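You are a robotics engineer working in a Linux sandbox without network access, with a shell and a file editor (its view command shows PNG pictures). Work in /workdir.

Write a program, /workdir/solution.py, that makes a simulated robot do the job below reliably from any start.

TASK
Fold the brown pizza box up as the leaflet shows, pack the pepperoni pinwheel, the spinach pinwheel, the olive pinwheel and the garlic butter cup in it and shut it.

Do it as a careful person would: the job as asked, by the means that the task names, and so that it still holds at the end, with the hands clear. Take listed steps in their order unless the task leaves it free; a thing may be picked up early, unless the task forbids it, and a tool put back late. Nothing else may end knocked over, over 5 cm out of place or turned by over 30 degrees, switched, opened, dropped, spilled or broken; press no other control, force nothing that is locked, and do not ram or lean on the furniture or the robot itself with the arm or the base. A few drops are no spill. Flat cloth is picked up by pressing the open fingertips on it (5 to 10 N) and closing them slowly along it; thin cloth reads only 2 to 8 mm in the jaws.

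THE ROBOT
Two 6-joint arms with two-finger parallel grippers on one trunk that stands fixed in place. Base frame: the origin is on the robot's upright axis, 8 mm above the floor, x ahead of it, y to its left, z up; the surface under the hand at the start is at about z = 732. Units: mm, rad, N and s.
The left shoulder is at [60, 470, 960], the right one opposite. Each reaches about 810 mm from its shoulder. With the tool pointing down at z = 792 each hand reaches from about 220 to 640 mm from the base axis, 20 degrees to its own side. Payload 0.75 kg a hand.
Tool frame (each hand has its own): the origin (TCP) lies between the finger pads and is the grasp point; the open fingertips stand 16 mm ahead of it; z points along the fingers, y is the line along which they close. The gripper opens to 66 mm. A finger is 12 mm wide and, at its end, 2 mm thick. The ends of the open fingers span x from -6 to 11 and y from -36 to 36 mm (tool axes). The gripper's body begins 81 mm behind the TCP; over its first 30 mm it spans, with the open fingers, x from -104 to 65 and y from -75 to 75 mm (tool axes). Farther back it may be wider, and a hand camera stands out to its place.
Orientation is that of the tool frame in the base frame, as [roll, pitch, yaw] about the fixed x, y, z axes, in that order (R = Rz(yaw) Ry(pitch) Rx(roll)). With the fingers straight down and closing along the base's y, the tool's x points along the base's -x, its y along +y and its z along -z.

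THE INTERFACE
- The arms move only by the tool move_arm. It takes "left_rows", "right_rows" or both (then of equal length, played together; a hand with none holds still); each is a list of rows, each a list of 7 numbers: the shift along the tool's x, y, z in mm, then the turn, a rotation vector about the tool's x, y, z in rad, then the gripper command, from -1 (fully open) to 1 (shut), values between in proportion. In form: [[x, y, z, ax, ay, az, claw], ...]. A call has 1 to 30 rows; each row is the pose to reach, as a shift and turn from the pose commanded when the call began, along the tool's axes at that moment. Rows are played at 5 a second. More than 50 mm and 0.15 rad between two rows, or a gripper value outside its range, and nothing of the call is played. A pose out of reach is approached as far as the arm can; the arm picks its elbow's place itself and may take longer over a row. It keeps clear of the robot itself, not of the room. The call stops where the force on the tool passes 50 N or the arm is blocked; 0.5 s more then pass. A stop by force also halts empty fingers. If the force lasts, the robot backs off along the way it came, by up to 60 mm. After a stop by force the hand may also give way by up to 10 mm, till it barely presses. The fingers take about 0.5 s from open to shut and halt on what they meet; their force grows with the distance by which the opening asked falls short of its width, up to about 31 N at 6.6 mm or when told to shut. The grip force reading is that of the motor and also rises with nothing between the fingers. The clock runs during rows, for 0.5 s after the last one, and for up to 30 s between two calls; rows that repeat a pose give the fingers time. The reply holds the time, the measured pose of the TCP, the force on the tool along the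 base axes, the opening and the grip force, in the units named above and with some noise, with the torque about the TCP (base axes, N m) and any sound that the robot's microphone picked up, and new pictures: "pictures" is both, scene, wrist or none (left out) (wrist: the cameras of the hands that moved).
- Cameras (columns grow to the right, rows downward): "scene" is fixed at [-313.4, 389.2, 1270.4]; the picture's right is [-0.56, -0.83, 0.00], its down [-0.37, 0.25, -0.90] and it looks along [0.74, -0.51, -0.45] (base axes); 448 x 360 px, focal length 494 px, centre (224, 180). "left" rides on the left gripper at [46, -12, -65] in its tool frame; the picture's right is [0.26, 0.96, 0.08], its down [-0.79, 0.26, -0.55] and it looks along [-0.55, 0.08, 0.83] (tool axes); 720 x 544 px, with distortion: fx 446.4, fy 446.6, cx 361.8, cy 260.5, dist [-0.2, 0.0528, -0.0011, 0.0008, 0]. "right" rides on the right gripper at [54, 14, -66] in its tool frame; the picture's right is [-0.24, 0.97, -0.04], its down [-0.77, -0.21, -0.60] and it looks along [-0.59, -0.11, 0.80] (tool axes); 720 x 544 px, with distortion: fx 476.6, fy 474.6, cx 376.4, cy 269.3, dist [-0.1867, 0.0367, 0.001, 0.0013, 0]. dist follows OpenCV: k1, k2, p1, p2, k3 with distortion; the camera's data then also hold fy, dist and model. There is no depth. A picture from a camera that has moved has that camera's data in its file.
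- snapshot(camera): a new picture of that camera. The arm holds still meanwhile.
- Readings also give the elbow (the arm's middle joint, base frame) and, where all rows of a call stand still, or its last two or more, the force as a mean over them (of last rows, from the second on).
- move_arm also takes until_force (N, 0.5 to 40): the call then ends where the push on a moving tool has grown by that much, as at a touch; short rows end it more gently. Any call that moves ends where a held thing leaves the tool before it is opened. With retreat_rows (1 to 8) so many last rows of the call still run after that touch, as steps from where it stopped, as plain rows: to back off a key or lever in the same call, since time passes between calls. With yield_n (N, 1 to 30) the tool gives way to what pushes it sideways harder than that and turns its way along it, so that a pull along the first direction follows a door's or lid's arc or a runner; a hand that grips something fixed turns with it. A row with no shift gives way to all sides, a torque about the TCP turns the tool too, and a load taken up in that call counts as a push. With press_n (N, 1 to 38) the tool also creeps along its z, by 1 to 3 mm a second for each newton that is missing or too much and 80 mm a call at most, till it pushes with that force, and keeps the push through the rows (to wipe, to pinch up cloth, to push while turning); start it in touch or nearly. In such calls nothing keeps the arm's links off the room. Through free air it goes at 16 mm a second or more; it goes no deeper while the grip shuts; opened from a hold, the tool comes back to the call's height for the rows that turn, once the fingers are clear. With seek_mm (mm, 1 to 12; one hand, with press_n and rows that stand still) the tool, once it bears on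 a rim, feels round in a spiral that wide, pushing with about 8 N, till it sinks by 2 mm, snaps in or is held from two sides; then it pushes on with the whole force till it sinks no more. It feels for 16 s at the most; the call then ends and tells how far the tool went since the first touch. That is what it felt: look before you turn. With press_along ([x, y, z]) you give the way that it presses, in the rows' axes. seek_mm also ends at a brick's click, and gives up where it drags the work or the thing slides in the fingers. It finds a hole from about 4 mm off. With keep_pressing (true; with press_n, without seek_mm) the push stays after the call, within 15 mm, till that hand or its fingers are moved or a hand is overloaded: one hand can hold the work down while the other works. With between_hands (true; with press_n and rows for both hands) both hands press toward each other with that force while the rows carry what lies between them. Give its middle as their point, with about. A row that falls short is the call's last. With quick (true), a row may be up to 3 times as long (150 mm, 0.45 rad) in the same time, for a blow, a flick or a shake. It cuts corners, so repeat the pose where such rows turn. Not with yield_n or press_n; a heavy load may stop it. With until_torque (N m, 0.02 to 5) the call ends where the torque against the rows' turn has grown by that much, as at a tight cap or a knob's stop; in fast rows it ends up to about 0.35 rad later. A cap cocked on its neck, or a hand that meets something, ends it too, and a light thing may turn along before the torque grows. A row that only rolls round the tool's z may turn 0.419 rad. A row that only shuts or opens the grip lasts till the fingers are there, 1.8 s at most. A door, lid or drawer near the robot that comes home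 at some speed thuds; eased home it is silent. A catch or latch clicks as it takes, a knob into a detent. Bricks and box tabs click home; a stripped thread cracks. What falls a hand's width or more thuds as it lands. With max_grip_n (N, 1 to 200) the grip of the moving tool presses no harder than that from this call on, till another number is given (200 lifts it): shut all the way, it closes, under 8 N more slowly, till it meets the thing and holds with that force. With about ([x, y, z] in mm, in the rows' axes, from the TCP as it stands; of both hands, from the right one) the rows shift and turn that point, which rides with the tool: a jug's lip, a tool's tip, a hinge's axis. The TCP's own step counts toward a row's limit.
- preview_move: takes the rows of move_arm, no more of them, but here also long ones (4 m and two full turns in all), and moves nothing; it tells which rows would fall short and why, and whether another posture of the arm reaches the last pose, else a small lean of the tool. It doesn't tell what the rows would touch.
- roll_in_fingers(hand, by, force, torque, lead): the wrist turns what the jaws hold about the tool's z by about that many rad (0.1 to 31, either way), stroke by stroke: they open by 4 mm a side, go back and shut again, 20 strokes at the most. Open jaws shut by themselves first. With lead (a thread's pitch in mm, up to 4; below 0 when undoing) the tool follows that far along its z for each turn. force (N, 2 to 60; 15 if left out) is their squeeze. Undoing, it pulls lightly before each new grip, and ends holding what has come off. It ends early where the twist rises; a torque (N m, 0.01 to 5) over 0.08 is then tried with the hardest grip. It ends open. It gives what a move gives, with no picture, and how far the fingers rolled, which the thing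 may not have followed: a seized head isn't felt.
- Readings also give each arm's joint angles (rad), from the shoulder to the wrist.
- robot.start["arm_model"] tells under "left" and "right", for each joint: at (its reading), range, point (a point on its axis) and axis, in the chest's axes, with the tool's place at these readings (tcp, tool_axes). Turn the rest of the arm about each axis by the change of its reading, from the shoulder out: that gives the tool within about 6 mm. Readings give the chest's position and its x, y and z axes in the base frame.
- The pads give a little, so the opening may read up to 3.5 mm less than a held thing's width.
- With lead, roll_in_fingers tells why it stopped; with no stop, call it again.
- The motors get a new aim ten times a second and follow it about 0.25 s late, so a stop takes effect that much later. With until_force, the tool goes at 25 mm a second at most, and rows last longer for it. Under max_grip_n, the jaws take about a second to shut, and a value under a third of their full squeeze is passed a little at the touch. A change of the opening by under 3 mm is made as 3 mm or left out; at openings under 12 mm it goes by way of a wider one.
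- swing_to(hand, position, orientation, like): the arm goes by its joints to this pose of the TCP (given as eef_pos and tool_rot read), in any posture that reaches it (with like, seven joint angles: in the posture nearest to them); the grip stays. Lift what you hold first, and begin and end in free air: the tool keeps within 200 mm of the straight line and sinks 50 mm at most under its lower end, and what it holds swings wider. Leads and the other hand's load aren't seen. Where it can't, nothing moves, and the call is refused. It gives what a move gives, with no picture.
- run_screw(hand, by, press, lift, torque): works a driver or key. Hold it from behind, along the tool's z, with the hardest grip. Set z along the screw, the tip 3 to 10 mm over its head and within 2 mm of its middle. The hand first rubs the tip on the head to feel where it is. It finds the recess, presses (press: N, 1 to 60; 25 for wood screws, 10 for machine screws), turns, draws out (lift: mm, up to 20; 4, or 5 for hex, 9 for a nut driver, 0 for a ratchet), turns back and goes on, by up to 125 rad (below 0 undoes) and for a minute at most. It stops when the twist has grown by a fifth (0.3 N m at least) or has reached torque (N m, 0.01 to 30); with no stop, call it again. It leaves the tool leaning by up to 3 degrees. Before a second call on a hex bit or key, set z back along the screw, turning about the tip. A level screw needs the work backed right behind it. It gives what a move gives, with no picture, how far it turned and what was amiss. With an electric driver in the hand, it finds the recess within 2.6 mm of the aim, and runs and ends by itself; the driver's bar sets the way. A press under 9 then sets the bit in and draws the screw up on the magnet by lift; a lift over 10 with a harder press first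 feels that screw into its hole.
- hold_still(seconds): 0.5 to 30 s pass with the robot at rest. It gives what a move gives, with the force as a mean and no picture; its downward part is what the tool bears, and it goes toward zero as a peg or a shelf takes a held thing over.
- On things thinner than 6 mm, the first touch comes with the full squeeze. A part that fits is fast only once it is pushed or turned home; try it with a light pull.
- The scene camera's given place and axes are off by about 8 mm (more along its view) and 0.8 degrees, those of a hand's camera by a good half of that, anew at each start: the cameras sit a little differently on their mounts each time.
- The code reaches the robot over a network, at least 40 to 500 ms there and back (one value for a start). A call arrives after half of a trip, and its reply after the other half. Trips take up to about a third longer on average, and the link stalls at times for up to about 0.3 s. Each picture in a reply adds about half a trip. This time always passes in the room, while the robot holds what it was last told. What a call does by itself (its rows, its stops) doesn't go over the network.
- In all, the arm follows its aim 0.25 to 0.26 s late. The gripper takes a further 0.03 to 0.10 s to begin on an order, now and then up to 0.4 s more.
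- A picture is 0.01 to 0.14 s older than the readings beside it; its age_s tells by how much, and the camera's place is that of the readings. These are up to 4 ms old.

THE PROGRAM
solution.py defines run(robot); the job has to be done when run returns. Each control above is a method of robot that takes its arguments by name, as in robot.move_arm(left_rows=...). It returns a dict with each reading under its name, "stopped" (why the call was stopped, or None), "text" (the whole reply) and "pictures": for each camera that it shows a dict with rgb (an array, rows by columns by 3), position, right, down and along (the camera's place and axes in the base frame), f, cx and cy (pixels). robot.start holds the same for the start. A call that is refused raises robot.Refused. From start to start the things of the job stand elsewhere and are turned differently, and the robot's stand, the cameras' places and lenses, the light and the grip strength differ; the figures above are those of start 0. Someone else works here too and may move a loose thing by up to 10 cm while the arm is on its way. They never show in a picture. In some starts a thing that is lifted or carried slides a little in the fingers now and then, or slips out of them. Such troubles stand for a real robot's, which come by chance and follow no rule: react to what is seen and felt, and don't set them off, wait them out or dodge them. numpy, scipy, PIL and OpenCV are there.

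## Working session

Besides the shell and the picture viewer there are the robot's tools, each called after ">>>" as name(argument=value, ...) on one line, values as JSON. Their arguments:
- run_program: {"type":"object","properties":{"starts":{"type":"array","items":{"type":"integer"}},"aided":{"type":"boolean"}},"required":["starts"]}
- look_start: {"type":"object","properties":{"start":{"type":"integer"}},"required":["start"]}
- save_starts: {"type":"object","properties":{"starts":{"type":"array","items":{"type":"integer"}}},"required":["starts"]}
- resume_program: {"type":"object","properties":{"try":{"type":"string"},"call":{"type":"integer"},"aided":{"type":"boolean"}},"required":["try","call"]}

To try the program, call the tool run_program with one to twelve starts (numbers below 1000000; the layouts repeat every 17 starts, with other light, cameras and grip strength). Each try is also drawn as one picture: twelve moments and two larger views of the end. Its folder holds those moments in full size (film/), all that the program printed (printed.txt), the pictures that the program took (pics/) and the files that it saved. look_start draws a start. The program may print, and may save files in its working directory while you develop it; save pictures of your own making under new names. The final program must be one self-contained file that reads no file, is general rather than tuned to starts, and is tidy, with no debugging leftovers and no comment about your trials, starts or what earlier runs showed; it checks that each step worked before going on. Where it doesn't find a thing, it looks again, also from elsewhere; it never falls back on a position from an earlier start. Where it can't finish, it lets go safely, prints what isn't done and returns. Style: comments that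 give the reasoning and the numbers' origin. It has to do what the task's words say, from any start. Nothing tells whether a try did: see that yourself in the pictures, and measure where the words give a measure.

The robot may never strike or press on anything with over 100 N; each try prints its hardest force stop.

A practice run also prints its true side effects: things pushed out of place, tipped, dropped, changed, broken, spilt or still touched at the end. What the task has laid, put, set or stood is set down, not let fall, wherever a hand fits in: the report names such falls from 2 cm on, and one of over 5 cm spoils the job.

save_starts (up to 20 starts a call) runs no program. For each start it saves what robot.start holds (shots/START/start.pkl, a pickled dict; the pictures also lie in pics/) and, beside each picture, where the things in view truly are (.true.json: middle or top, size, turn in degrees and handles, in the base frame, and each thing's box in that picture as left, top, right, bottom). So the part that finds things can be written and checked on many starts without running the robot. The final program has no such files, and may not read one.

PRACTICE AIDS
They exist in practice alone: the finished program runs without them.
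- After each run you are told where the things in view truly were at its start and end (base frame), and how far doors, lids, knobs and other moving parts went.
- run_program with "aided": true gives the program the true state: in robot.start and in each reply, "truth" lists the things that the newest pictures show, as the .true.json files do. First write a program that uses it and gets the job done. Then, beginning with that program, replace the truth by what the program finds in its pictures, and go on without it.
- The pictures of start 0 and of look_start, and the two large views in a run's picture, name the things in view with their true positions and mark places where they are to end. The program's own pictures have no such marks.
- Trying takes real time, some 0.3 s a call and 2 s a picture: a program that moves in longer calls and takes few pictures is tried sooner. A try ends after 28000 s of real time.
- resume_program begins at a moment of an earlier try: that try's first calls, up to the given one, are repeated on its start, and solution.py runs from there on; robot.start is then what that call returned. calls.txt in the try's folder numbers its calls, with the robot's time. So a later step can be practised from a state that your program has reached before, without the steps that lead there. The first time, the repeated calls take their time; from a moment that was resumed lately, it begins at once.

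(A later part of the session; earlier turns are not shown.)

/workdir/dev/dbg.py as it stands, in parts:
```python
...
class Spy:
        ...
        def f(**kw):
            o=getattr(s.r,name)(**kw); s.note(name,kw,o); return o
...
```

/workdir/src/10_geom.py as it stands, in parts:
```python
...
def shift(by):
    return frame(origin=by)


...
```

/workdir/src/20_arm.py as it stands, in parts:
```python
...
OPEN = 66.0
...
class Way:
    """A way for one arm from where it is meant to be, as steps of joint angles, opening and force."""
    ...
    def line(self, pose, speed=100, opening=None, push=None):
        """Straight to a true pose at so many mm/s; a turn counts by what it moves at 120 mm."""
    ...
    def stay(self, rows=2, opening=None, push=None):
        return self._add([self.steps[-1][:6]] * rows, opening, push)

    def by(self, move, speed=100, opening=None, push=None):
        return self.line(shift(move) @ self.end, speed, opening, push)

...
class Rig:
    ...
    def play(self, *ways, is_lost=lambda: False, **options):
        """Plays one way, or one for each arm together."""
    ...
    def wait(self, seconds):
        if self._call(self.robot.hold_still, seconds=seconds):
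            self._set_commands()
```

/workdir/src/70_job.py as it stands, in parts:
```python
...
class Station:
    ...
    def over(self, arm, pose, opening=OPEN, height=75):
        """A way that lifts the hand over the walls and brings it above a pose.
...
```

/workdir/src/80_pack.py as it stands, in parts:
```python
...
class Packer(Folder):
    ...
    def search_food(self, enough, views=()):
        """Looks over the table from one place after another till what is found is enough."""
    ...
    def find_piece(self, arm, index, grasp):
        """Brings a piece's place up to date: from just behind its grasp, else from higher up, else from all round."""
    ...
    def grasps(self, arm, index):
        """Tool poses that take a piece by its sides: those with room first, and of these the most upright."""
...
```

```bash
cd /workdir && cat >> dev/exp.py <<'EOF'

def griptest2(j):
    j.food=j.search_food(lambda f:len(f)>=4)[:4]; j.food.sort(key=lambda f:-f[1]); a=j.left
    def rd(): return f"{a.gap:.1f}/{j.rig.reply['left_grasp_force']:.1f}"
    for i in (1,3):
        g=j.grasps(a,i)[0]; j.find_piece(a,i,g); g=j.grasps(a,i)[0]; j.find_piece(a,i,g); g=j.grasps(a,i)[0]
        print('G piece',j.food[i])
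        j.play(j.over(a,g,height=64).line(shift(25*Z)@g,60).line(g,40))
        first=56
        for n in range(14):
            o=[]; t=j.rig.reply['clock']
            for op in np.arange(first,30,-.6):
                j.rig.play(Way(a).stay(1,opening=min(OPEN,op+7) if a.opening<OPEN else OPEN).stay(1,opening=op),max_grip_n=200); o.append(f'{op:.1f}:'+rd())
                if j.rig.reply['left_grasp_force']>1.3: break
            first=op+1.2+np.random.rand()*.6
            o.append(f"{j.rig.reply['clock']-t:.0f}s")
            if n<3:
                j.play(Way(a).by(60*Z)); o.append(rd()); j.play(Way(a).by(60*Y).by(-60*Y)); o.append(rd()); j.play(Way(a).line(g,40)); o.append(rd())
            if n>6:
                j.rig.play(Way(a).stay(1),max_grip_n=2); o.append('mg '+rd())
                j.rig.play(Way(a).stay(1,opening=0),max_grip_n=2); o.append(rd()); j.rig.wait(1); o.append(rd())
            print('G probe',i,*o)
            j.rig.play(Way(a).stay(1,opening=OPEN))
        j.play(Way(a).by(70*Z))
EOF
./mk griptest2 059_128 begin -n; cat src/30_cam.py src/40_box.py src/50_see.py
```

```text
resume runs/059_start128 31
# --------------------------------------------------------------------------- cameras

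BUSY = 0.05


def sample(image, pixels, outside=0):
    if not pixels.size:
        return np.zeros(pixels.shape[:-1] + image.shape[2:])
    return cv2.remap(image, np.asarray(pixels, np.float32).reshape(len(pixels), -1, 2), None, cv2.INTER_LINEAR,
                     borderValue=outside).reshape(pixels.shape[:-1] + image.shape[2:])


def peak(profiles):
    """For each row of odd length: the place of its maximum from the middle, to a fraction, and its height."""
    rows, index = np.arange(len(profiles)), profiles[:, 1:-1].argmax(1) + 1
    before, top, after = (profiles[rows, index + k] for k in (-1, 0, 1))
    fraction = np.clip(0.5 * (before - after) / (before - 2 * top + after - 1e-9), -1, 1)
    return index + fraction - profiles.shape[1] // 2, top


def reported_pose(picture):
    axes = np.column_stack([picture["right"], picture["down"], picture["along"]])
    return frame(rot(rotvec(axes)), picture["position"])


class View:
    """One picture with its lens and the camera's pose."""

    def __init__(self, picture):
        self.rgb = cv2.GaussianBlur(picture["rgb"].astype(np.float32), (0, 0), 0.8)
        self.focal = vec(picture["f"], picture.get("fy", picture["f"]))
        self.centre = vec(picture["cx"], picture["cy"])
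        self.dist = np.array(picture.get("dist", np.zeros(5)), float)
        self.pose = reported_pose(picture)
        logs = np.log(self.rgb + 8)
        self.warmth = logs[..., 0] - logs[..., 2]
        redness = logs[..., 0] - 0.75 * logs[..., 1] - 0.25 * logs[..., 2]
        self.tints = np.dstack([redness / 0.125, self.warmth / 0.27])
        self.light = logs.mean(2)
        self.busy = cv2.GaussianBlur(np.hypot(*np.gradient(self.light)), (0, 0), 2)
        # The robot is dark and grey; what it hides tells nothing. Thin dark lines are shadows.
        dark = (self.rgb.max(2) < np.where(self.warmth < 0.25, 70, 45)).astype(np.float32)
        self.dark = cv2.dilate(cv2.erode(dark, np.ones((9, 9))), np.ones((15, 15)))
        self.blind = self.dark.copy()

    def project(self, points, pose=None):
        local = apply(inverse(self.pose if pose is None else pose), points)
        x, y = (local[..., k] / np.maximum(local[..., 2], 1) for k in (0, 1))
        k1, k2, p1, p2 = self.dist[:4]
        r2 = np.minimum(x * x + y * y, 2.5)  # the lens model holds no farther out
        gain = 1 + k1 * r2 + k2 * r2 * r2
        bent = np.stack([x * gain + 2 * p1 * x * y + p2 * (r2 + 2 * x * x),
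                         y * gain + 2 * p2 * x * y + p1 * (r2 + 2 * y * y)], -1)
        return np.clip(bent * self.focal + self.centre, -5000, 5000)

    def at(self, image, points):
        """A picture's values where points show in it; NaN where they do not."""
        pixels = self.project(points)
        values = sample(image, pixels)
        values[sample(self.blind, pixels, 1) > 0] = np.nan
        return values

    def across(self, points, tangents, pose=None):
        """The pixels of points on edges, and the unit normals of those edges in the picture."""
        pixels = self.project(points, pose)
        along = unit(self.project(points + 0.2 * tangents, pose) - pixels)
        return pixels, np.column_stack([along[:, 1], -along[:, 0]])


def finger_outline(side, gap):
    """Points and tangents on the three edges that outline a fingertip for its camera (tool frame).

    The corners and slopes were fitted to pictures of the fingers from many camera mounts.
    """
    near, far = vec(8, gap / 2 + 0.15, 16.2), vec(-2, gap / 2 + 0.15, 16.2)
    edges = ((far + 36 * vec(-0.34, 0.09, -1), far, 14), (far, near, 8),
             (near + 2 * Y, near + 2 * Y + 30 * vec(0.22, 0.41, -1), 14))
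    points = np.vstack([a + (b - a) * np.linspace(0.1, 0.9, count)[:, None] for a, b, count in edges])
    tangents = np.vstack([np.tile(unit(b - a), (count, 1)) for a, b, count in edges])
    return points * (1, side, 1), tangents * (1, side, 1) * side


def finger_hull(side, gap, step=10):
    """The four corners of a finger's cross-section, every so many mm from its tip (tool frame)."""
    return np.array([(x, side * (gap / 2 + y), TIP[2] - back) for back in range(0, 61, step)
                     for x in (-2 - 0.34 * back - 0.5 * max(0, back - 40), 8 + 0.22 * back)
                     for y in (0.09 * back, 2 + 0.41 * back)])


class HandCamera:
    """A hand's camera and how it sits on the tool."""

    def __init__(self, rig, arm):
        self.rig, self.arm = rig, arm
        self.reported_mount = inverse(arm.read_pose(arm.q)) @ reported_pose(rig.reply["pictures"][arm.name])
        self.mount = self.reported_mount

    def view(self, picture):
        view = View(picture)
        view.camera, view.gap = self, self.arm.gap
        view.q = self.arm._solve(view.pose @ inverse(self.reported_mount), self.arm.q, limited=False)[0]
        self.place(view)
        return view

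    def place(self, view):
        """Gives a view the true pose of its camera and masks the fingers in it."""
        view.pose = self.arm.pose(view.q) @ self.mount
        view.blind[:] = 0
        for side in (1, -1):
            corners = view.project(finger_hull(side, view.gap), self.mount).astype(np.int32)
            for first in range(0, len(corners) - 4, 4):
                cv2.fillConvexPoly(view.blind, cv2.convexHull(corners[first:first + 8]), 1)
        view.blind = np.maximum(cv2.dilate(view.blind, np.ones((11, 11))), view.dark)

    def look(self):
        return self.view(self.rig.robot.snapshot(camera=self.arm.name)["pictures"][self.arm.name])

    def vantage(self, target, roll=0, short=200, height=480):
        """The tool pose that looks at a point with the wrist so many mm short of it and above it."""
        shoulder = self.arm.points[0] * LEVEL
        out = (target - shoulder) * LEVEL
        wrist = shoulder + unit(out) * np.clip(min(norm(out), 640) - short, 230, 520) + (target[2] + height) * Z
        wrist[0] = min(wrist[0], 470)  # short of the leaflet
        eye = wrist
        for _ in range(6):
            along = unit(target - eye)
            axes = pointing(along, (shoulder - wrist) * LEVEL - 300 * Z) @ pointing(self.mount[:3, 2], X).T
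            axes = turn(along, roll) @ axes
            pose = frame(axes, wrist + WRIST_TO_TOOL * axes[:, 2])
            eye = apply(pose, self.mount[:3, 3])
        return pose

    def finger_edges(self, view):
        """Where the fingertips' outlines are in a picture: points, their pixels and the edges' normals."""
        found = []
        for side in (1, -1):
            points, tangents = finger_outline(side, view.gap)
            pixels, normals = view.across(points, tangents, self.mount)
            # The reported mount is off by up to 10 mm, which is 50 px at the fingertips.
            moved = pixels + np.mgrid[-56:57:2, -56:57:2].reshape(2, -1).T[:, None]
            contrast = sample(view.light, moved + 4 * normals) - sample(view.light, moved - 4 * normals)
            pixels = moved[np.clip(contrast, -0.5, 0.5).sum(1).argmax()]
            profiles = sample(view.rgb.max(2), pixels[:, None] + normals[:, None] * np.arange(-12, 13)[:, None])
            offset, height = peak(profiles[:, 2:] - profiles[:, :-2])
            clear = height > 15
            found.append((points[clear], (pixels + normals * offset[:, None])[clear], normals[clear]))
        return [np.vstack(part) for part in zip(*found)]


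# --------------------------------------------------------------------------- the box

# The box's frame: the origin is the middle of its floor, half way through the card; x points to
# the side that is far from the robot, y to the front wall, z up. All figures are those of the
# flat blank, measured in rectified pictures.
HALF_CARD = 1.5
SIDE, SIDE_EDGE = 91.0, 141.5
EAR = 93.5
FRONT, WALL_TOP, INNER, INNER_EDGE = 97.0, 147.3, 154.4, 202.0
BACK, LID, FLAP, FLAP_EDGE = -97.0, -147.5, -329.0, -371.0
WING, WING_EDGE = 86.3, 128.2
LOCKED = 90  # a crease given exactly this angle is held there by its neighbours


def _panels():
    """Name: (parent, a point on the crease, its axis, the convex outline, the outline's cut edges)."""
    def band(x0, y0, x1, y1):
        return [(-x0, y0), (x0, y0), (x1, y1), (-x1, y1)]

    panels = {
        "floor": (None, (0, 0), X, band(SIDE, BACK, SIDE, FRONT), ()),
        "front": ("floor", (0, FRONT), X, band(92.5, FRONT, 92.5, WALL_TOP), (1, 3)),
        "top": ("front", (0, WALL_TOP), X, band(88, WALL_TOP, 88, INNER), ()),
        "inner": ("top", (0, INNER), X, band(88, INNER, 85.5, INNER_EDGE), (1, 2, 3)),
        "back": ("floor", (0, BACK), -X, band(SIDE, BACK, SIDE, LID), (1, 3)),
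        "lid": ("back", (0, LID), -X, band(WING, LID, WING, FLAP), ()),
        "flap": ("lid", (0, FLAP), -X, band(81, FLAP, 70, FLAP_EDGE), (1, 2, 3)),
    }
    for name, s in (("far", 1), ("near", -1)):
        half = {
            "side": ("floor", (SIDE, 0), -s * Y, [(SIDE, -EAR), (SIDE_EDGE, -EAR), (SIDE_EDGE, EAR), (SIDE, EAR)], (1,)),
            "front ear": (name + " side", (0, EAR), X,
                          [(94, EAR), (139.3, EAR), (139.3, 133), (130, 152), (94, 152)], (1, 2, 3, 4)),
            "back ear": (name + " side", (0, -EAR), -X,
                         [(94, -EAR), (139.3, -EAR), (139.3, -131), (130, -150), (94, -150)], (1, 2, 3, 4)),
            "tab": ("inner", (0, INNER_EDGE), X, [(33, INNER_EDGE), (67, INNER_EDGE), (67, 205), (33, 205)], (2,)),
            "wing": ("lid", (WING, 0), -s * Y, [(WING, -322), (WING, -152.5), (101, -160), (112, -171), (121, -185),
                                                (WING_EDGE, -200), (WING_EDGE, -305.7)], (1, 2, 3, 4, 5, 6)),
        }
        for part, (parent, point, axis, outline, cuts) in half.items():
            panels[f"{name} {part}"] = (parent, (s * point[0], point[1]), axis, [(s * x, y) for x, y in outline], cuts)
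    return panels


class Panel:
    """A flat piece of card, in the frame of the flat blank."""

    def __init__(self, parent, point, axis, outline, cuts):
        self.parent, self.point, self.axis = parent, vec(*point, 0), axis
        self.corners = np.array([(x, y, 0.0) for x, y in outline])
        sides = np.roll(self.corners, -1, 0) - self.corners
        normals = unit(np.cross(sides, Z))
        normals *= np.sign(dot(self.corners - self.corners.mean(0), normals))[:, None]
        # The panel is where normal . point <= bound for all its faces, the two broad ones last.
        self.normals = np.vstack([normals, Z, -Z])
        self.bounds = np.r_[dot(self.corners, normals), HALF_CARD, HALF_CARD]
        counts = (np.linalg.norm(sides, axis=1) / RIM_STEP).astype(int)
        side = np.repeat(np.arange(len(sides)), counts)
        part = np.concatenate([(np.arange(count) + 0.5) / max(count, 1) for count in counts])
        self.rim = self.corners[side] + sides[side] * part[:, None]
        self.rim_normals, self.rim_is_cut = normals[side], np.isin(side, cuts)

    def outside_by(self, points):
        """How far points in the panel's plane lie outside its outline; below 0 inside."""
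        return (points @ self.normals[:-2].T - self.bounds[:-2]).max(-1)

    def depth(self, eye, rays):
        """How far along each ray the panel is met; infinite where it is missed."""
        slopes = rays @ self.normals.T + 1e-12
        crossings = (self.bounds - self.normals @ eye) / slopes
        enter, leave = np.where(slopes < 0, crossings, 0).max(-1), np.where(slopes > 0, crossings, np.inf).min(-1)
        return np.where(enter < leave, enter, np.inf)


RIM_STEP = 5  # mm between the points of an outline
PANELS = {name: Panel(*data) for name, data in _panels().items()}


def hanging_on(creases):
    """The panels that these creases move."""
    names = list(creases)
    for name, panel in PANELS.items():
        if panel.parent in names and name not in names:
            names.append(name)
    return names


class Box:
    """Where the box stands, and how far each crease is folded, in degrees."""

    def __init__(self, pose, angles=None):
        self.pose = pose
        self.angles = dict(angles or dict.fromkeys(PANELS, 0.0))

    def folded(self, angles):
        return Box(self.pose, {**self.angles, **angles})

    def slid(self, x, y, yaw):
        return Box(self.pose @ frame(turn(Z, yaw), (x, y, 0)), self.angles)

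    def panel(self, name):
        """The pose that takes a panel from the flat blank to where it is."""
        panel = PANELS[name]
        if panel.parent is None:
            return self.pose
        return self.panel(panel.parent) @ hinge(panel.point, panel.axis, self.angles[name])

    def depth(self, eye, points):
        """How far from the eye the nearest card is, looking toward each point."""
        rays, poses = unit(points - eye), {name: self.panel(name) for name in PANELS}
        return np.min([PANELS[name].depth(apply(inverse(pose), eye), rays @ pose[:3, :3])
                       for name, pose in poses.items()], 0)


# --------------------------------------------------------------------------- seeing the box

class Outline:
    """The edges that a view should show of some panels, if the box were as given.

    Most are seen against the table. Others are cut edges that stand before more card; these
    have no step in colour, but their corrugation shows as a dashed line.
    """

    def __init__(self, view, box, names=PANELS):
        eye, parts = view.pose[:3, 3], []
        for name in names:
            panel, pose = PANELS[name], box.panel(name)
            out = unit(np.cross(np.cross(Z, panel.rim_normals), panel.rim - apply(inverse(pose), eye)))
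            out *= np.where(dot(out, panel.rim_normals) < 0, -1, 1)[:, None]
            local = panel.rim + HALF_CARD * np.sign(out[:, 2:]) * Z  # the face whose edge shows farther out
            parts.append(([name] * len(local), local, apply(pose, local), apply(pose, panel.rim),
                          out @ pose[:3, :3].T, panel.rim_is_cut))
        name, local, points, middles, out, cut = (np.concatenate(part) for part in zip(*parts))
        own, beside, beyond = box.depth(eye, np.stack([middles, points + 0.1 * out, points + 5 * out])) - norm(middles - eye)
        free = np.isinf(beside) & np.isinf(beyond)
        self.view, self.names, self.local, self.points, self.out = view, name[free], local[free], points[free], out[free]
        self.dashed = middles[cut & ~free & (own > -5) & (beside > 8) & (middles[:, 2] > box.pose[2, 3] + 8)]

    def steps(self, width, moves=np.eye(4), every=1):
        """For each point, from -1 to 1, how clearly card ends within so many mm; NaN where it is not in sight."""
        inside, outside = (apply_all(moves, (self.points + side * width * self.out)[::every]) for side in (-1, 1))
        step = self.view.at(self.view.tints, inside) - self.view.at(self.view.tints, outside)
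        return np.clip(step.max(-1), -1, 1)

    def support(self):
        """For each point in sight, from 0 to 1, how well the picture bears it out."""
        steps = np.mean([self.steps(width) for width in (1.5, 3, 5)], 0)
        values = np.r_[steps, self.view.at(self.view.busy, self.dashed) / BUSY]
        return np.clip(values[np.isfinite(values)], 0, 1)

    def measure(self, reach):
        """Which points have an edge within so many pixels, where that is, and its normal."""
        pixels = self.view.project(self.points)
        normals = unit(self.view.project(self.points + 0.2 * self.out) - pixels)
        tangents = np.cross(self.out, unit(self.points - self.view.pose[:3, 3]))
        across = self.view.across(self.points, tangents)[1]
        normals = across * np.sign(dot(across, normals))[:, None]
        line = pixels[:, None] + normals[:, None] * np.arange(-reach - 1.0, reach + 2)[:, None]
        tints, blind = sample(self.view.tints, line), sample(self.view.blind, line, 1) > 0
        offset, height = peak((tints[:, :-2] - tints[:, 2:]).max(-1) * ~(blind[:, :-2] | blind[:, 2:]))
        found = (height > 0.2) & ~blind[:, reach - 2:reach + 5].any(1)
        return found, (pixels + normals * offset[:, None])[found], normals[found]


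def apply_all(poses, points):
    return points @ np.swapaxes(poses[..., :3, :3], -1, -2) + poses[..., None, :3, 3]


def search(views, box, reach, spin, names=PANELS):
    """Slides the box by up to (x, y) mm and turns it by up to so many degrees, to where its outline fits best."""
    span = vec(*np.broadcast_to(reach, 2), spin)
    for step in (16, 6, 2):
        if span[0] < step:
            continue
        outlines = [Outline(view, box, names) for view in views]
        steps = vec(step, step, step / 4)  # a degree moves the blank's ends by about 4 mm
        counts = np.ceil(span / steps)
        grid = np.stack(np.meshgrid(*(np.arange(-n, n + 1) for n in counts)), -1).reshape(-1, 3)
        scores = -0.6 * norm(grid / counts)  # what no edge tells stays as it was
        for first in range(0, len(grid), 2000):
            moves = np.array([box.slid(*by).pose for by in grid[first:first + 2000] * steps]) @ inverse(box.pose)
            for outline in outlines:
                scores[first:first + 2000] += np.nansum(outline.steps(0.8 * step, moves, 1 + step // 6) - 0.3, 1)
        box, span = box.slid(*grid[scores.argmax()] * steps), 1.2 * steps
    return box


def scan(views, box, choices):
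    """The box with some creases at those of the given angles that the views bear out best."""
    names = set(hanging_on(choices)) | {PANELS[name].parent for name in choices}
    trials = (box.folded(dict(zip(choices, angles))) for angles in itertools.product(*choices.values()))
    return max(trials, key=lambda trial: sum((Outline(view, trial, names).support() - 0.35).sum() for view in views))


def refine(views, box, doubt, unknown):
    """Fits the box's place, which is in doubt by so many mm, and its folded creases to the edges."""
    creases = [name for name, angle in box.angles.items() if name in unknown or 1 < abs(angle) != LOCKED]
    spread = np.r_[doubt, doubt, doubt / 3, [4] * len(creases)]

    def changed(x):
        return box.slid(*x[:3]).folded({name: box.angles[name] + by for name, by in zip(creases, x[3:])})

    def misses(x):
        trial, parts = changed(x), [3 * x / spread]
        poses = {name: trial.panel(name) for name in PANELS}
        for outline, (found, pixels, normals) in edges:
            points = apply_all(np.array([poses[name] for name in outline.names[found]]), outline.local[found, None])
            parts.append(dot(outline.view.project(points[:, 0]) - pixels, normals))
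        return np.concatenate(parts)

    x = np.zeros(len(spread))
    for reach in (14, 6):
        outlines = [Outline(view, changed(x)) for view in views]
        edges = [(outline, outline.measure(reach)) for outline in outlines if len(outline.points)]
        edges = [edge for edge in edges if edge[1][0].any()]
        x = least_squares(misses, x, loss="soft_l1", f_scale=reach / 6, max_nfev=10).x
    return changed(x)


def borne_out(views, box, names=PANELS, points=30):
    """Whether enough of these panels' edges are in sight, and most of them where they should be."""
    support = np.concatenate([Outline(view, box, names).support() for view in views])
    return len(support) >= points and support.mean() > 0.6


def fit_box(views, box, creases, reach):
    """The box as the views show it, or None. It may be off by `reach` mm, and these creases anywhere in their ranges."""
    if not views:
        return None
    box = search(views, box, reach, reach / 5, [name for name in PANELS if name not in hanging_on(creases)])
    parents = {name: np.arange(*creases[name], 9.0) for name in creases if set(hanging_on([name])[1:]) & set(creases)}
    for name in creases.keys() - parents.keys():
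        box = scan(views, box, {**parents, name: np.arange(*creases[name], 3.0)})
        if parents:
            box = scan(views, box, {each: box.angles[each] + np.arange(-6, 7, 2) for each in [*parents, name]})
    box = refine(views, box, min(reach, 10), creases)
    if borne_out(views, box) and all(borne_out(views, box, hanging_on([name]), 10) for name in creases):
        return box
    return None


def calibrate(cameras, surveys):
    """Fits the joints' offsets, the cameras' mounts and the table's height to views of the flat blank.

    Each survey is a box and the views of it while it lay there; the boxes are put right too.
    The fingertips in the pictures tie each camera to its hand.
    """
    # How far off these are as a rule: six joints in mrad, the mount in mm and mrad, then the height and places.
    spread = np.r_[np.tile([8, 6, 6, 25, 25, 25, 3.5, 3.5, 3.5, 6, 6, 6], 2), [50] * (1 + 3 * len(surveys))]
    guesses = [box.pose for box, _ in surveys]
    sightings = [(box, view, view.camera.finger_edges(view)) for box, views in surveys for view in views]

    def adopt(x):
        for camera, own in zip(cameras, x[:24].reshape(2, 12)):
            camera.arm.offsets, camera.mount = own[:6] / 1000, camera.reported_mount @ nudge(own[6:])
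        for (box, _), guess, by in zip(surveys, guesses, x[25:].reshape(-1, 3)):
            box.pose = Box(shift(x[24] * Z) @ guess).slid(*by).pose
        for _, view, _ in sightings:
            view.pose = view.camera.arm.pose(view.q) @ view.camera.mount

    def misses(x):
        adopt(x)
        parts = [2 * scale * x / spread]
        for (box, view, fingers), (outline, (found, pixels, normals)) in zip(sightings, edges):
            parts.append(dot(view.project(apply(box.pose, outline.local[found])) - pixels, normals))
            parts.append(0.3 * dot(view.project(fingers[0], view.camera.mount) - fingers[1], fingers[2]))
        return np.concatenate(parts)

    # At first the views disagree by some centimetres, so each finds the blank by itself.
    outlines = [Outline(view, search([view], box, 64, 8)) for box, view, _ in sightings]
    x = np.zeros(len(spread))
    for reach, scale in ((24, 8), (16, 3), (8, 1.5), (5, 0.7)):
        edges = [(outline, outline.measure(reach)) for outline in outlines]
        x = least_squares(misses, x, loss="soft_l1", f_scale=scale, max_nfev=12).x
        adopt(x)
        for _, view, _ in sightings:
            view.camera.place(view)
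        outlines = [Outline(view, box) for box, view, _ in sightings]
```

>>> resume_program(try="runs/059_start128", call=31, aided=true)

```text
start 128: the program ran to its end; ended at 550 s after 290 calls; force stops 0; side effects: pinwheel broken; pinwheel broken; picture: runs/061_start128/film.png
truly, at the start (base frame, mm): brown pizza box middle [334.0, -162.0, 737.0], turned 173.0 degrees; pepperoni pinwheel middle [374.0, 196.0, 746.0], turned 135.0 degrees; brown pizza box inside top [334.0, -164.0, 738.0], turned 173.0 degrees; spinach pinwheel middle [471.0, 130.0, 746.0], turned 127.0 degrees; olive pinwheel middle [370.0, 91.0, 746.0], turned -8.0 degrees; garlic butter cup middle [543.0, 130.0, 745.0], turned 93.0 degrees; brown pizza box front wall middle [350.0, -41.0, 737.0], turned to -0.0 degrees (shut 90.0, open 0.0); brown pizza box wall top middle [353.0, -12.0, 737.0], turned to -0.0 degrees (shut 90.0, open 0.0); brown pizza box inner wall middle [357.0, 16.0, 737.0], turned to 0.0 degrees (shut 90.0, open 0.0); brown pizza box right side middle [218.0, -147.0, 737.0], turned to -0.0 degrees (shut 90.0, open 0.0); brown pizza box left side middle [450.0, -177.0, 737.0], turned to 0.0 degrees (shut 90.0, open 0.0); brown pizza box left front ear middle [466.0, -55.0, 737.0], turned to -0.0 degrees (shut 90.0, open 0.0); brown pizza box back wall middle [318.0, -283.0, 737.0], turned to -0.0 degrees (shut 90.0, open 0.0); brown pizza box right back ear middle [202.0, -268.0, 737.0], turned to 0.0 degrees (shut 90.0, open 0.0); brown pizza box left back ear middle [434.0, -298.0, 737.0], turned to 0.0 degrees (shut 90.0, open 0.0); brown pizza box lid middle [303.0, -399.0, 737.0], turned to 0.0 degrees (shut 90.0, open 0.0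)
truly, at the end (base frame, mm): brown pizza box middle [334.0, -162.0, 737.0], turned 173.0 degrees; pepperoni pinwheel middle [374.0, 196.0, 746.0], turned 135.0 degrees; brown pizza box inside top [334.0, -164.0, 738.0], turned 173.0 degrees; spinach pinwheel middle [470.0, 130.0, 746.0], turned 125.0 degrees; olive pinwheel middle [369.0, 90.0, 746.0], turned -6.0 degrees; garlic butter cup middle [543.0, 130.0, 745.0], turned 93.0 degrees; brown pizza box inner wall middle [357.0, 16.0, 737.0], turned to 0.0 degrees (shut 90.0, open 0.0); brown pizza box wall top middle [353.0, -12.0, 737.0], turned to -0.0 degrees (shut 90.0, open 0.0); brown pizza box front wall middle [350.0, -41.0, 737.0], turned to -0.0 degrees (shut 90.0, open 0.0); brown pizza box left front ear middle [466.0, -55.0, 737.0], turned to -0.0 degrees (shut 90.0, open 0.0); brown pizza box right front ear middle [233.0, -25.0, 737.0], turned to -0.0 degrees (shut 90.0, open 0.0); brown pizza box back wall middle [318.0, -283.0, 737.0], turned to -0.0 degrees (shut 90.0, open 0.0); brown pizza box lid middle [303.0, -399.0, 737.0], turned to 0.0 degrees (shut 90.0, open 0.0); brown pizza box left back ear middle [434.0, -298.0, 737.0], turned to 0.0 degrees (shut 90.0, open 0.0); brown pizza box left lid wing middle [409.0, -416.0, 737.0], turned to 0.0 degrees (shut 90.0, open 0.0); brown pizza box right lid wing middle [197.0, -389.0, 737.0], turned to 0.0 degrees (shut 90.0, open 0.0)
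truly, parts that move: brown pizza box front wall turns from 90 (shut) to 0 (open) degrees: -0 at the start, -0 to -0 on the way, -0 at the end; brown pizza box wall top turns from 90 (shut) to 0 (open) degrees: -0 at the start, -0 to -0 on the way, -0 at the end; brown pizza box inner wall turns from 90 (shut) to 0 (open) degrees: 0 at the start, 0 to 0 on the way, 0 at the end; brown pizza box right side turns from 90 (shut) to 0 (open) degrees: -0 at the start, -0 to -0 on the way, -0 at the end; brown pizza box left side turns from 90 (shut) to 0 (open) degrees: 0 at the start, 0 to 0 on the way, 0 at the end; brown pizza box left front ear turns from 90 (shut) to 0 (open) degrees: -0 at the start, -0 to -0 on the way, -0 at the end; brown pizza box back wall turns from 90 (shut) to 0 (open) degrees: -0 at the start, -0 to -0 on the way, -0 at the end; brown pizza box right back ear turns from 90 (shut) to 0 (open) degrees: 0 at the start, 0 to 0 on the way, 0 at the end
```

```bash
cd /workdir && grep '^G ' runs/061*/printed.txt | cut -c1-420
```

```text
G piece [472.3 135.2 735.9]
G probe 1 56.0:55.9/0.2 55.4:55.1/0.0 54.8:55.1/0.1 54.2:53.9/0.2 53.6:53.9/0.0 53.0:52.9/0.0 52.4:52.9/0.1 51.8:51.9/0.0 51.2:51.0/0.7 50.6:48.8/1.7 16s 51.9/0.0 51.9/0.2 51.9/0.0
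G probe 1 52.0:51.9/0.1 51.4:51.9/0.0 50.8:50.7/1.1 50.2:48.6/1.9 6s 48.6/1.8 48.6/1.1 48.6/1.9
G probe 1 51.8:51.7/0.2 51.2:51.7/0.0 50.6:50.8/0.9 50.0:50.0/0.8 49.4:49.3/0.6 48.8:49.0/1.3 48.2:48.5/2.1 13s 48.5/1.6 48.5/2.0 48.5/1.8
G probe 1 49.9:48.5/1.8 2s
G probe 1 51.3:51.2/0.0 50.7:51.2/0.2 50.1:48.6/1.8 9s
G probe 1 51.5:51.5/0.0 50.9:50.8/0.6 50.3:50.3/0.9 49.7:49.8/1.0 49.1:49.1/1.6 8s
G probe 1 50.5:50.3/0.8 49.9:49.8/0.9 49.3:49.1/0.8 48.7:48.6/1.4 12s
G probe 1 50.4:48.6/1.6 2s mg 51.7/0.0 46.8/8.5 46.9/2.6
G probe 1 51.9:52.0/0.1 51.3:50.8/0.1 50.7:50.8/0.2 50.1:50.2/0.7 49.5:49.5/1.1 48.9:49.0/1.0 48.3:48.3/1.3 47.7:47.9/1.9 16s mg 47.8/1.6 47.8/1.3 47.8/1.9
G probe 1 49.1:49.1/1.1 48.5:48.6/0.9 47.9:47.9/1.6 4s mg 47.9/1.4 45.2/0.8 45.6/2.5
G probe 1 49.6:49.5/0.1 49.0:49.5/0.1 48.4:48.6/0.3 47.8:48.1/1.5 11s mg 48.1/0.6 44.7/3.5 44.9/3.2
G probe 1 49.3:49.0/0.0 48.7:49.0/0.0 48.1:48.1/0.0 47.5:46.2/2.7 6s mg 48.6/0.1 46.2/0.9 44.9/2.9
G probe 1 49.0:48.8/0.1 48.4:48.8/0.0 47.8:48.1/1.5 4s mg 48.1/1.8 46.1/0.7 46.1/1.4
G probe 1 49.4:49.0/0.0 48.8:49.0/0.1 48.2:48.1/0.0 47.6:47.4/1.0 47.0:46.9/1.0 46.4:42.0/14.1 9s mg 46.6/0.0 41.3/9.3 41.7/2.7
G piece [371.5  96.1 735.9]
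G probe 3 56.0:55.6/0.0 55.4:55.6/0.1 54.8:54.6/0.0 54.2:54.6/0.0 53.6:53.6/0.3 53.0:52.5/0.0 52.4:52.4/0.1 51.8:51.3/0.4 51.2:51.5/0.0 50.6:50.8/0.3 50.0:50.0/0.6 49.4:49.1/0.9 48.8:47.9/1.0 48.2:48.5/1.2 47.6:47.9/1.9 28s 47.9/1.1 47.9/1.3 47.9/1.7
G probe 3 49.0:49.3/1.1 48.4:48.6/1.1 47.8:48.1/1.3 47.2:47.8/2.3 6s 47.6/2.1 47.6/1.9 47.6/1.7
G probe 3 49.0:49.0/1.0 48.4:47.4/1.6 6s 47.4/1.8 47.4/2.0 47.4/1.7
G probe 3 50.2:50.3/0.9 49.6:49.5/1.0 49.0:49.0/1.0 48.4:48.5/1.6 10s
G probe 3 49.8:49.6/0.1 49.2:49.0/0.5 48.6:49.0/0.2 48.0:46.8/2.3 11s
G probe 3 49.3:49.0/0.3 48.7:49.0/0.0 48.1:48.5/1.3 47.5:47.8/1.3 46.9:47.3/0.7 46.3:46.6/1.5 9s
G probe 3 48.0:46.2/1.4 2s
G probe 3 49.7:50.0/0.1 49.1:49.0/0.4 48.5:48.3/0.9 47.9:47.9/0.7 47.3:47.4/0.8 46.7:46.9/1.6 9s mg 46.8/0.3 45.4/1.7 45.4/1.9
G probe 3 48.4:48.3/0.9 47.8:46.2/1.9 3s mg 49.0/0.0 44.9/2.0 45.1/2.4
G probe 3 49.3:49.0/0.1 48.7:49.0/0.1 48.1:48.5/1.2 47.5:47.8/0.8 46.9:47.1/0.8 46.3:46.6/1.2 45.7:46.2/1.8 11s mg 45.9/1.3 45.9/1.6 45.9/1.9
G probe 3 47.2:47.3/1.3 46.6:46.9/1.5 3s mg 46.8/1.1 44.9/2.4 44.9/3.1
G probe 3 47.8:47.8/0.0 47.2:47.4/0.0 46.6:46.8/1.3 46.0:46.2/1.7 6s mg 46.2/0.8 44.9/0.7 44.9/0.8
G probe 3 47.6:47.9/0.0 47.0:47.1/0.0 46.4:46.2/0.8 45.8:45.7/0.8 45.2:45.2/0.0 44.6:44.2/0.4 44.0:44.2/0.1 43.4:43.5/0.9 42.8:42.8/1.0 42.2:42.7/0.0 41.6:41.7/0.1 41.0:41.0/1.6 30s mg 41.0/1.0 40.5/1.1 40.5/1.5
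G probe 3 42.6:43.0/0.1 42.0:42.0/0.3 41.4:41.3/0.8 40.8:40.6/1.2 40.2:40.1/1.3 39.6:39.3/0.1 39.0:39.3/0.1 38.4:38.4/0.3 37.8:37.7/1.1 37.2:37.2/0.7 36.6:36.4/2.7 23s mg 36.0/2.4 36.0/2.1 36.0/2.9
```

```bash
cd /workdir && cat >> dev/exp.py <<'EOF'

def griptest3(j):
    j.food=j.search_food(lambda f:len(f)>=4)[:4]; j.food.sort(key=lambda f:-f[1]); a=j.left
    def rd(): return f"{a.gap:.1f}/{j.rig.reply['left_grasp_force']:.1f}"
    for i in (1,3,0):
        g=j.grasps(a,i)[0]; j.find_piece(a,i,g); g=j.grasps(a,i)[0]; j.find_piece(a,i,g); g=j.grasps(a,i)[0]
        print('G piece',j.food[i])
        j.play(j.over(a,g,height=64).line(shift(25*Z)@g,60).line(g,40))
        for n in range(15):
            o=[]; t=j.rig.reply['clock']
            for op in np.arange(57+n*.2,30,-3.):
                j.rig.play(Way(a).stay(1,opening=op),max_grip_n=200); o.append(f'{op:.1f}:'+rd())
                if j.rig.reply['left_grasp_force']>1.2: break
            j.rig.wait(.5); o.append(rd())
            o.append(f"{j.rig.reply['clock']-t:.0f}s")
            print('G probe',i,*o)
            j.rig.play(Way(a).stay(1,opening=OPEN))
        j.play(Way(a).by(70*Z))
        r=j.rig.robot.snapshot(camera='left'); print('G truth',[t for t in r.get('truth',[]) if 'pinwheel' in str(t.get('name'))][:2])
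EOF
./mk griptest3 059_128 begin -n; cat src/60_food.py src/70_job.py
```

```text
resume runs/059_start128 31
# --------------------------------------------------------------------------- seeing the food

# The pinwheels and the cup are 47 to 56 mm across and 19 to 23 mm high, with a rounded edge.
FOOD_RADIUS, FOOD_TOP = 28, 18


def compass(count):
    angles = np.arange(count) * 360 / count
    return np.column_stack([cos(angles), sin(angles), 0 * angles])


def roundness(view, feet):
    """How much like a warm, patterned, round thing each place on the table looks; NaN where out of sight."""
    outward, tops = compass(12), feet[:, None] + FOOD_TOP * Z
    # On the side toward the camera the outline is the thing's foot, elsewhere its top.
    beyond = tops + 33 * outward
    beyond[..., 2] -= FOOD_TOP * (dot(outward, beyond - view.pose[:3, 3]) < 0)
    crust = np.max([view.at(view.warmth, tops + radius * outward) for radius in (15, 18.5, 22)], 0)
    steps = np.clip((crust - view.at(view.warmth, beyond)) / 0.4, -1, 1)
    pattern = np.clip(view.at(view.busy, tops + 8 * outward) / BUSY, 0, 1)
    seen = np.isfinite(steps + pattern)
    step, pattern = (np.where(seen, values, 0).sum(1) / np.maximum(seen.sum(1), 1) for values in (steps, pattern))
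    return np.where(seen.sum(1) >= 9, step * (0.5 + 0.5 * pattern), np.nan)


def fit_round(view, foot):
    """Fits a circle to the far edge of a piece's top: its foot, its radius, and the share of the edge on it."""
    outward, radii = compass(48), np.arange(11, 39, 0.5)
    radius, share = 0, 0
    for _ in range(2):
        top = foot + FOOD_TOP * Z
        warmth = view.at(view.warmth, top + outward[:, None] * radii[:, None])
        # The spiral has edges too, but beyond the true edge nothing is warm again.
        beyond = np.fmax.accumulate(warmth[:, :4:-1], 1)[:, ::-1]
        offset, height = peak(np.nan_to_num(warmth[:, :-5] - beyond))
        usable = (dot(outward, top + 30 * outward - view.pose[:3, 3]) > -0.3 * norm((top - view.pose[:3, 3])[:2])) & np.isfinite(warmth[:, 20:42]).all(1)
        if usable.sum() < 14:
            return foot, 0, 0
        reach, rays = (radii.mean() + offset / 2)[usable], outward[usable, :2]
        fit = least_squares(lambda x: np.r_[norm(rays * reach[:, None] - x[:2]) - x[2], 0.2 * (x[2] - 24)], [0, 0, 24],
                            loss="cauchy", f_scale=0.8)
        foot, radius = foot + (*fit.x[:2], 0), fit.x[2]
        share = np.mean((np.abs(fit.fun[:-1]) < 1) & (height[usable] > 0.15))
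    return foot, radius, share


def find_food(views, box):
    """The feet of the pieces that the views show, on the table or on the box."""
    feet = np.mgrid[190:720:5, -330:560:5].reshape(2, -1).T
    feet = np.column_stack([feet, np.full(len(feet), box.pose[2, 3] - HALF_CARD)])
    feet[PANELS["floor"].outside_by(apply(inverse(box.pose), feet)) < 0, 2] += 2 * HALF_CARD
    looks = np.array([roundness(view, feet) for view in views])
    scores, found = np.nansum(looks, 0) / np.maximum(np.isfinite(looks).sum(0), 1), []
    for _ in range(16):
        best = scores.argmax()
        if scores[best] < 0.35:
            break
        # The drawings on the leaflet are brown too, but not round.
        fits = [(*fit_round(view, feet[best]), view) for view, look in zip(views, looks[:, best]) if look > 0.3]
        fits = [(foot, view) for foot, radius, share, view in fits if share > 0.65 and 18 < radius < 31]
        if fits:
            # From most nearly above, the piece's height matters least.
            foot = max(fits, key=lambda fit: unit(fit[1].pose[:3, 3] - fit[0])[2])[0]
            if all(norm(foot - other) > 35 for other in found):
                found.append(foot)
        scores[norm(feet - feet[best]) < (40 if fits else 15)] = 0
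    return found


# --------------------------------------------------------------------------- looking and moving about

BENCH_X, BENCH_Z = 186, 858  # the robot keeps its hands out of x < 175, z < 850; the rest is for joint offsets
FULL_GRIP = 200
# The corners of the hand's rail, of its camera and of the housing opposite (tool frame).
HAND = np.array([corner for block in (((-33, 33), (-75, 75), (-110, -81)), ((40, 65), (-26, 26), (-85, -58)),
                                      ((-104, -55), (-24, 24), (-135, -93))) for corner in itertools.product(*block)])


def clear_of_bench(pose):
    corners = apply(pose, HAND)
    return not np.any((corners[:, 0] < BENCH_X) & (corners[:, 2] < BENCH_Z))


def leaning(toward, degrees, camera_side):
    """Tool axes with the fingers down and the hand's body leaning toward a level direction."""
    return pointing(-sin(degrees) * unit(toward) - cos(degrees) * Z, camera_side)


class Station:
    """The robot at the table: it knows where the box is, and how to get the hands there."""

    def __init__(self, robot):
        self.rig = Rig(robot)
        self.left, self.right = self.arms = [self.rig.arms[name] for name in HANDS]
        self.cameras = {arm: HandCamera(self.rig, arm) for arm in self.arms}
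        self.play = self.rig.play
        self.box = Box(shift((380, -150, 742)))  # the middle of where it is searched for
        self.surveys = []

    @property
    def table(self):
        return self.box.pose[2, 3] - HALF_CARD

    def other(self, arm):
        return self.left if arm is self.right else self.right

    def lifted(self, pose, height):
        """The pose, raised if need be till the fingertips are so high over the table."""
        return shift(max(0, self.table + height - apply(pose, TIP)[2]) * Z) @ pose

    def away(self, arm, pose=None):
        """A way up from the work and to a pose in free air; without one, to the arm's own side."""
        way = Way(arm).stay(2 if arm.push.any() else 1, push=0 * Z)
        corners = np.vstack([apply(self.box.panel(name), panel.corners) for name, panel in PANELS.items()])
        near = corners[norm((corners - way.end[:3, 3]) * LEVEL) < 180, 2]
        raised = self.lifted(way.end, max(110, near.max(initial=0) + 40 - self.table))
        way.line(shift(10 * unit((arm.points[0] - raised[:3, 3]) * LEVEL)) @ raised, 150)
        return way.swing(frame(pointing(-Z, -Y), (350, arm.side * 330, 930)) if pose is None else pose, OPEN)

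    def over(self, arm, pose, opening=OPEN, height=75):
        """A way that lifts the hand over the walls and brings it above a pose.

        The arm follows a quarter of a second late, so it pauses at each corner.
        """
        way = Way(arm).stay(2 if arm.push.any() else 1, push=0 * Z)
        if norm(way.end[:3, 3] - pose[:3, 3]) < 20:
            height = 15
        above = self.lifted(pose, height)
        way.line(self.lifted(way.end, height)).stay(1)
        if np.abs(arm.solve(above)[0] - arm.aim).max() < 1:
            return way.line(above, 150, opening).stay(1)
        return way.line(self.lifted(way.end, height + 30)).swing(shift(30 * Z) @ above, opening).stay(1).line(above)

    def let_go(self):
        """After trouble: opens both hands, draws them back along their fingers and takes them away."""
        for _ in range(3):
            with suppress(Failed):
                self.rig.anchor()
                self.play(*(Way(arm).stay(3, max(arm.opening, min(arm.gap + 20, OPEN))) for arm in self.arms),
                          max_grip_n=FULL_GRIP)
                for arm in self.arms:
                    back = arm.pose() @ shift(-80 * Z)
                    if arm.reaches(back) and clear_of_bench(back):
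                        self.play(Way(arm).line(back, 50))
                self.play(*(self.away(arm) for arm in self.arms))
                return

    def view_from(self, arm, *vantage):
        """A list of one view from a vantage, or of none if the arm cannot get there."""
        pose = self.cameras[arm].vantage(*vantage)
        if not arm.reaches(pose):
            return []
        self.play(self.away(arm, pose).stay(1))
        return [self.cameras[arm].look()]

    def survey_blank(self, height):
        """Looks at the flat blank with the wrists turned every way, and calibrates on all such views so far."""
        views = []
        for arm in (self.right, self.left):
            self.play(self.away(self.other(arm), frame(pointing(-Z, -X), (330, -arm.side * 450, 960))))
            along = np.clip(apply(inverse(self.box.pose), arm.points[0])[1] / 5, -20, 100)
            for roll, short, higher in ((-145, 120, 90), (-75, 40, 0), (0, -60, 60), (0, 200, 0), (75, 40, 0), (145, 200, 0)):
                views += self.view_from(arm, apply(self.box.pose, (0, along, 0)), roll, short, height + higher)
        self.surveys.append((Box(self.box.pose), views))
        calibrate(list(self.cameras.values()), self.surveys)
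        self.box = Box(self.surveys[-1][0].pose)
        return all(borne_out([view for view in views if view.camera.arm is arm], self.box, points=300)
                   for arm in self.arms)

    def find_blank(self):
        pictures = self.rig.robot.start["pictures"]
        views = [View(pictures["scene"])] + [self.cameras[arm].view(pictures[arm.name]) for arm in self.arms]
        self.rig.anchor()
        for _ in range(3):
            self.box = search(views, self.box, (160, 300), 32)
            if self.survey_blank(350):
                return
            views = self.surveys.pop()[1]
        raise Failed("no flat box is seen with its lid toward the right hand")

    def look(self, arms, creases=None, reach=14, views=()):
        """Brings the box up to date from where these hands are or, if that is not conclusive, from above.

        `creases` gives the range of each crease whose angle is not known.
        """
        held = any(arm.push.any() for arm in self.arms)
        views = [*views, *(self.cameras[arm].look() for arm in arms)]
        box = fit_box(views, self.box, creases or {}, 3 if held else reach)
        if box is None:
            self.look_from_above(creases, views if held else [])
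        else:
            self.box = box

    def look_from_above(self, creases=None, views=()):
        free = [arm for arm in self.arms if not arm.push.any()]
        views, box = list(views), None
        for roll in (0, 70, -70):
            for arm in free:
                views += self.view_from(arm, apply(self.box.pose, (0, 90 * arm.side - 60, 0)), roll)
            box = fit_box(views, self.box, creases or {}, 130 if len(free) == 2 else 14)
            if box is not None:
                break
        self.play(*(self.away(arm) for arm in free))
        if box is None:
            raise Failed("the box cannot be made out")
        self.box = box
```

>>> resume_program(try="runs/059_start128", call=31, aided=true)

```text
start 128: the program ran to its end; ended at 882 s after 586 calls; force stops 0; side effects: pinwheel broken; pinwheel broken; pinwheel broken; picture: runs/062_start128/film.png
truly, at the start (base frame, mm): brown pizza box middle [334.0, -162.0, 737.0], turned 173.0 degrees; pepperoni pinwheel middle [374.0, 196.0, 746.0], turned 135.0 degrees; brown pizza box inside top [334.0, -164.0, 738.0], turned 173.0 degrees; spinach pinwheel middle [471.0, 130.0, 746.0], turned 127.0 degrees; olive pinwheel middle [370.0, 91.0, 746.0], turned -8.0 degrees; garlic butter cup middle [543.0, 130.0, 745.0], turned 93.0 degrees; brown pizza box front wall middle [350.0, -41.0, 737.0], turned to -0.0 degrees (shut 90.0, open 0.0); brown pizza box wall top middle [353.0, -12.0, 737.0], turned to -0.0 degrees (shut 90.0, open 0.0); brown pizza box inner wall middle [357.0, 16.0, 737.0], turned to 0.0 degrees (shut 90.0, open 0.0); brown pizza box right side middle [218.0, -147.0, 737.0], turned to -0.0 degrees (shut 90.0, open 0.0); brown pizza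 box left side middle [450.0, -177.0, 737.0], turned to 0.0 degrees (shut 90.0, open 0.0); brown pizza box left front ear middle [466.0, -55.0, 737.0], turned to -0.0 degrees (shut 90.0, open 0.0); brown pizza box back wall middle [318.0, -283.0, 737.0], turned to -0.0 degrees (shut 90.0, open 0.0); brown pizza box right back ear middle [202.0, -268.0, 737.0], turned to 0.0 degrees (shut 90.0, open 0.0); brown pizza box left back ear middle [434.0, -298.0, 737.0], turned to 0.0 degrees (shut 90.0, open 0.0); brown pizza box lid middle [303.0, -399.0, 737.0], turned to 0.0 degrees (shut 90.0, open 0.0)
truly, at the end (base frame, mm): brown pizza box middle [334.0, -162.0, 737.0], turned 173.0 degrees; pepperoni pinwheel middle [377.0, 196.0, 746.0], turned 128.0 degrees; brown pizza box inside top [334.0, -164.0, 738.0], turned 173.0 degrees; spinach pinwheel middle [471.0, 129.0, 746.0], turned 126.0 degrees; olive pinwheel middle [369.0, 90.0, 746.0], turned -6.0 degrees; garlic butter cup middle [543.0, 130.0, 745.0], turned 93.0 degrees; brown pizza box inner wall middle [357.0, 16.0, 737.0], turned to 0.0 degrees (shut 90.0, open 0.0); brown pizza box back wall middle [318.0, -283.0, 737.0], turned to -0.0 degrees (shut 90.0, open 0.0); brown pizza box lid middle [303.0, -399.0, 737.0], turned to 0.0 degrees (shut 90.0, open 0.0); brown pizza box left back ear middle [434.0, -298.0, 737.0], turned to 0.0 degrees (shut 90.0, open 0.0); brown pizza box left lid wing middle [409.0, -416.0, 737.0], turned to 0.0 degrees (shut 90.0, open 0.0); brown pizza box wall top middle [353.0, -12.0, 737.0], turned to -0.0 degrees (shut 90.0, open 0.0); brown pizza box right back ear middle [202.0, -268.0, 737.0], turned to 0.0 degrees (shut 90.0, open 0.0); brown pizza box right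 lid wing middle [197.0, -389.0, 737.0], turned to 0.0 degrees (shut 90.0, open 0.0); brown pizza box front wall middle [350.0, -41.0, 737.0], turned to -0.0 degrees (shut 90.0, open 0.0); brown pizza box lid flap middle [289.0, -511.0, 737.0], turned to 0.0 degrees (shut 90.0, open 0.0)
truly, parts that move: brown pizza box front wall turns from 90 (shut) to 0 (open) degrees: -0 at the start, -0 to -0 on the way, -0 at the end; brown pizza box wall top turns from 90 (shut) to 0 (open) degrees: -0 at the start, -0 to -0 on the way, -0 at the end; brown pizza box inner wall turns from 90 (shut) to 0 (open) degrees: 0 at the start, 0 to 0 on the way, 0 at the end; brown pizza box right side turns from 90 (shut) to 0 (open) degrees: -0 at the start, -0 to -0 on the way, -0 at the end; brown pizza box left side turns from 90 (shut) to 0 (open) degrees: 0 at the start, 0 to 0 on the way, 0 at the end; brown pizza box left front ear turns from 90 (shut) to 0 (open) degrees: -0 at the start, -0 to -0 on the way, -0 at the end; brown pizza box back wall turns from 90 (shut) to 0 (open) degrees: -0 at the start, -0 to -0 on the way, -0 at the end; brown pizza box right back ear turns from 90 (shut) to 0 (open) degrees: 0 at the start, 0 to 0 on the way, 0 at the end
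```

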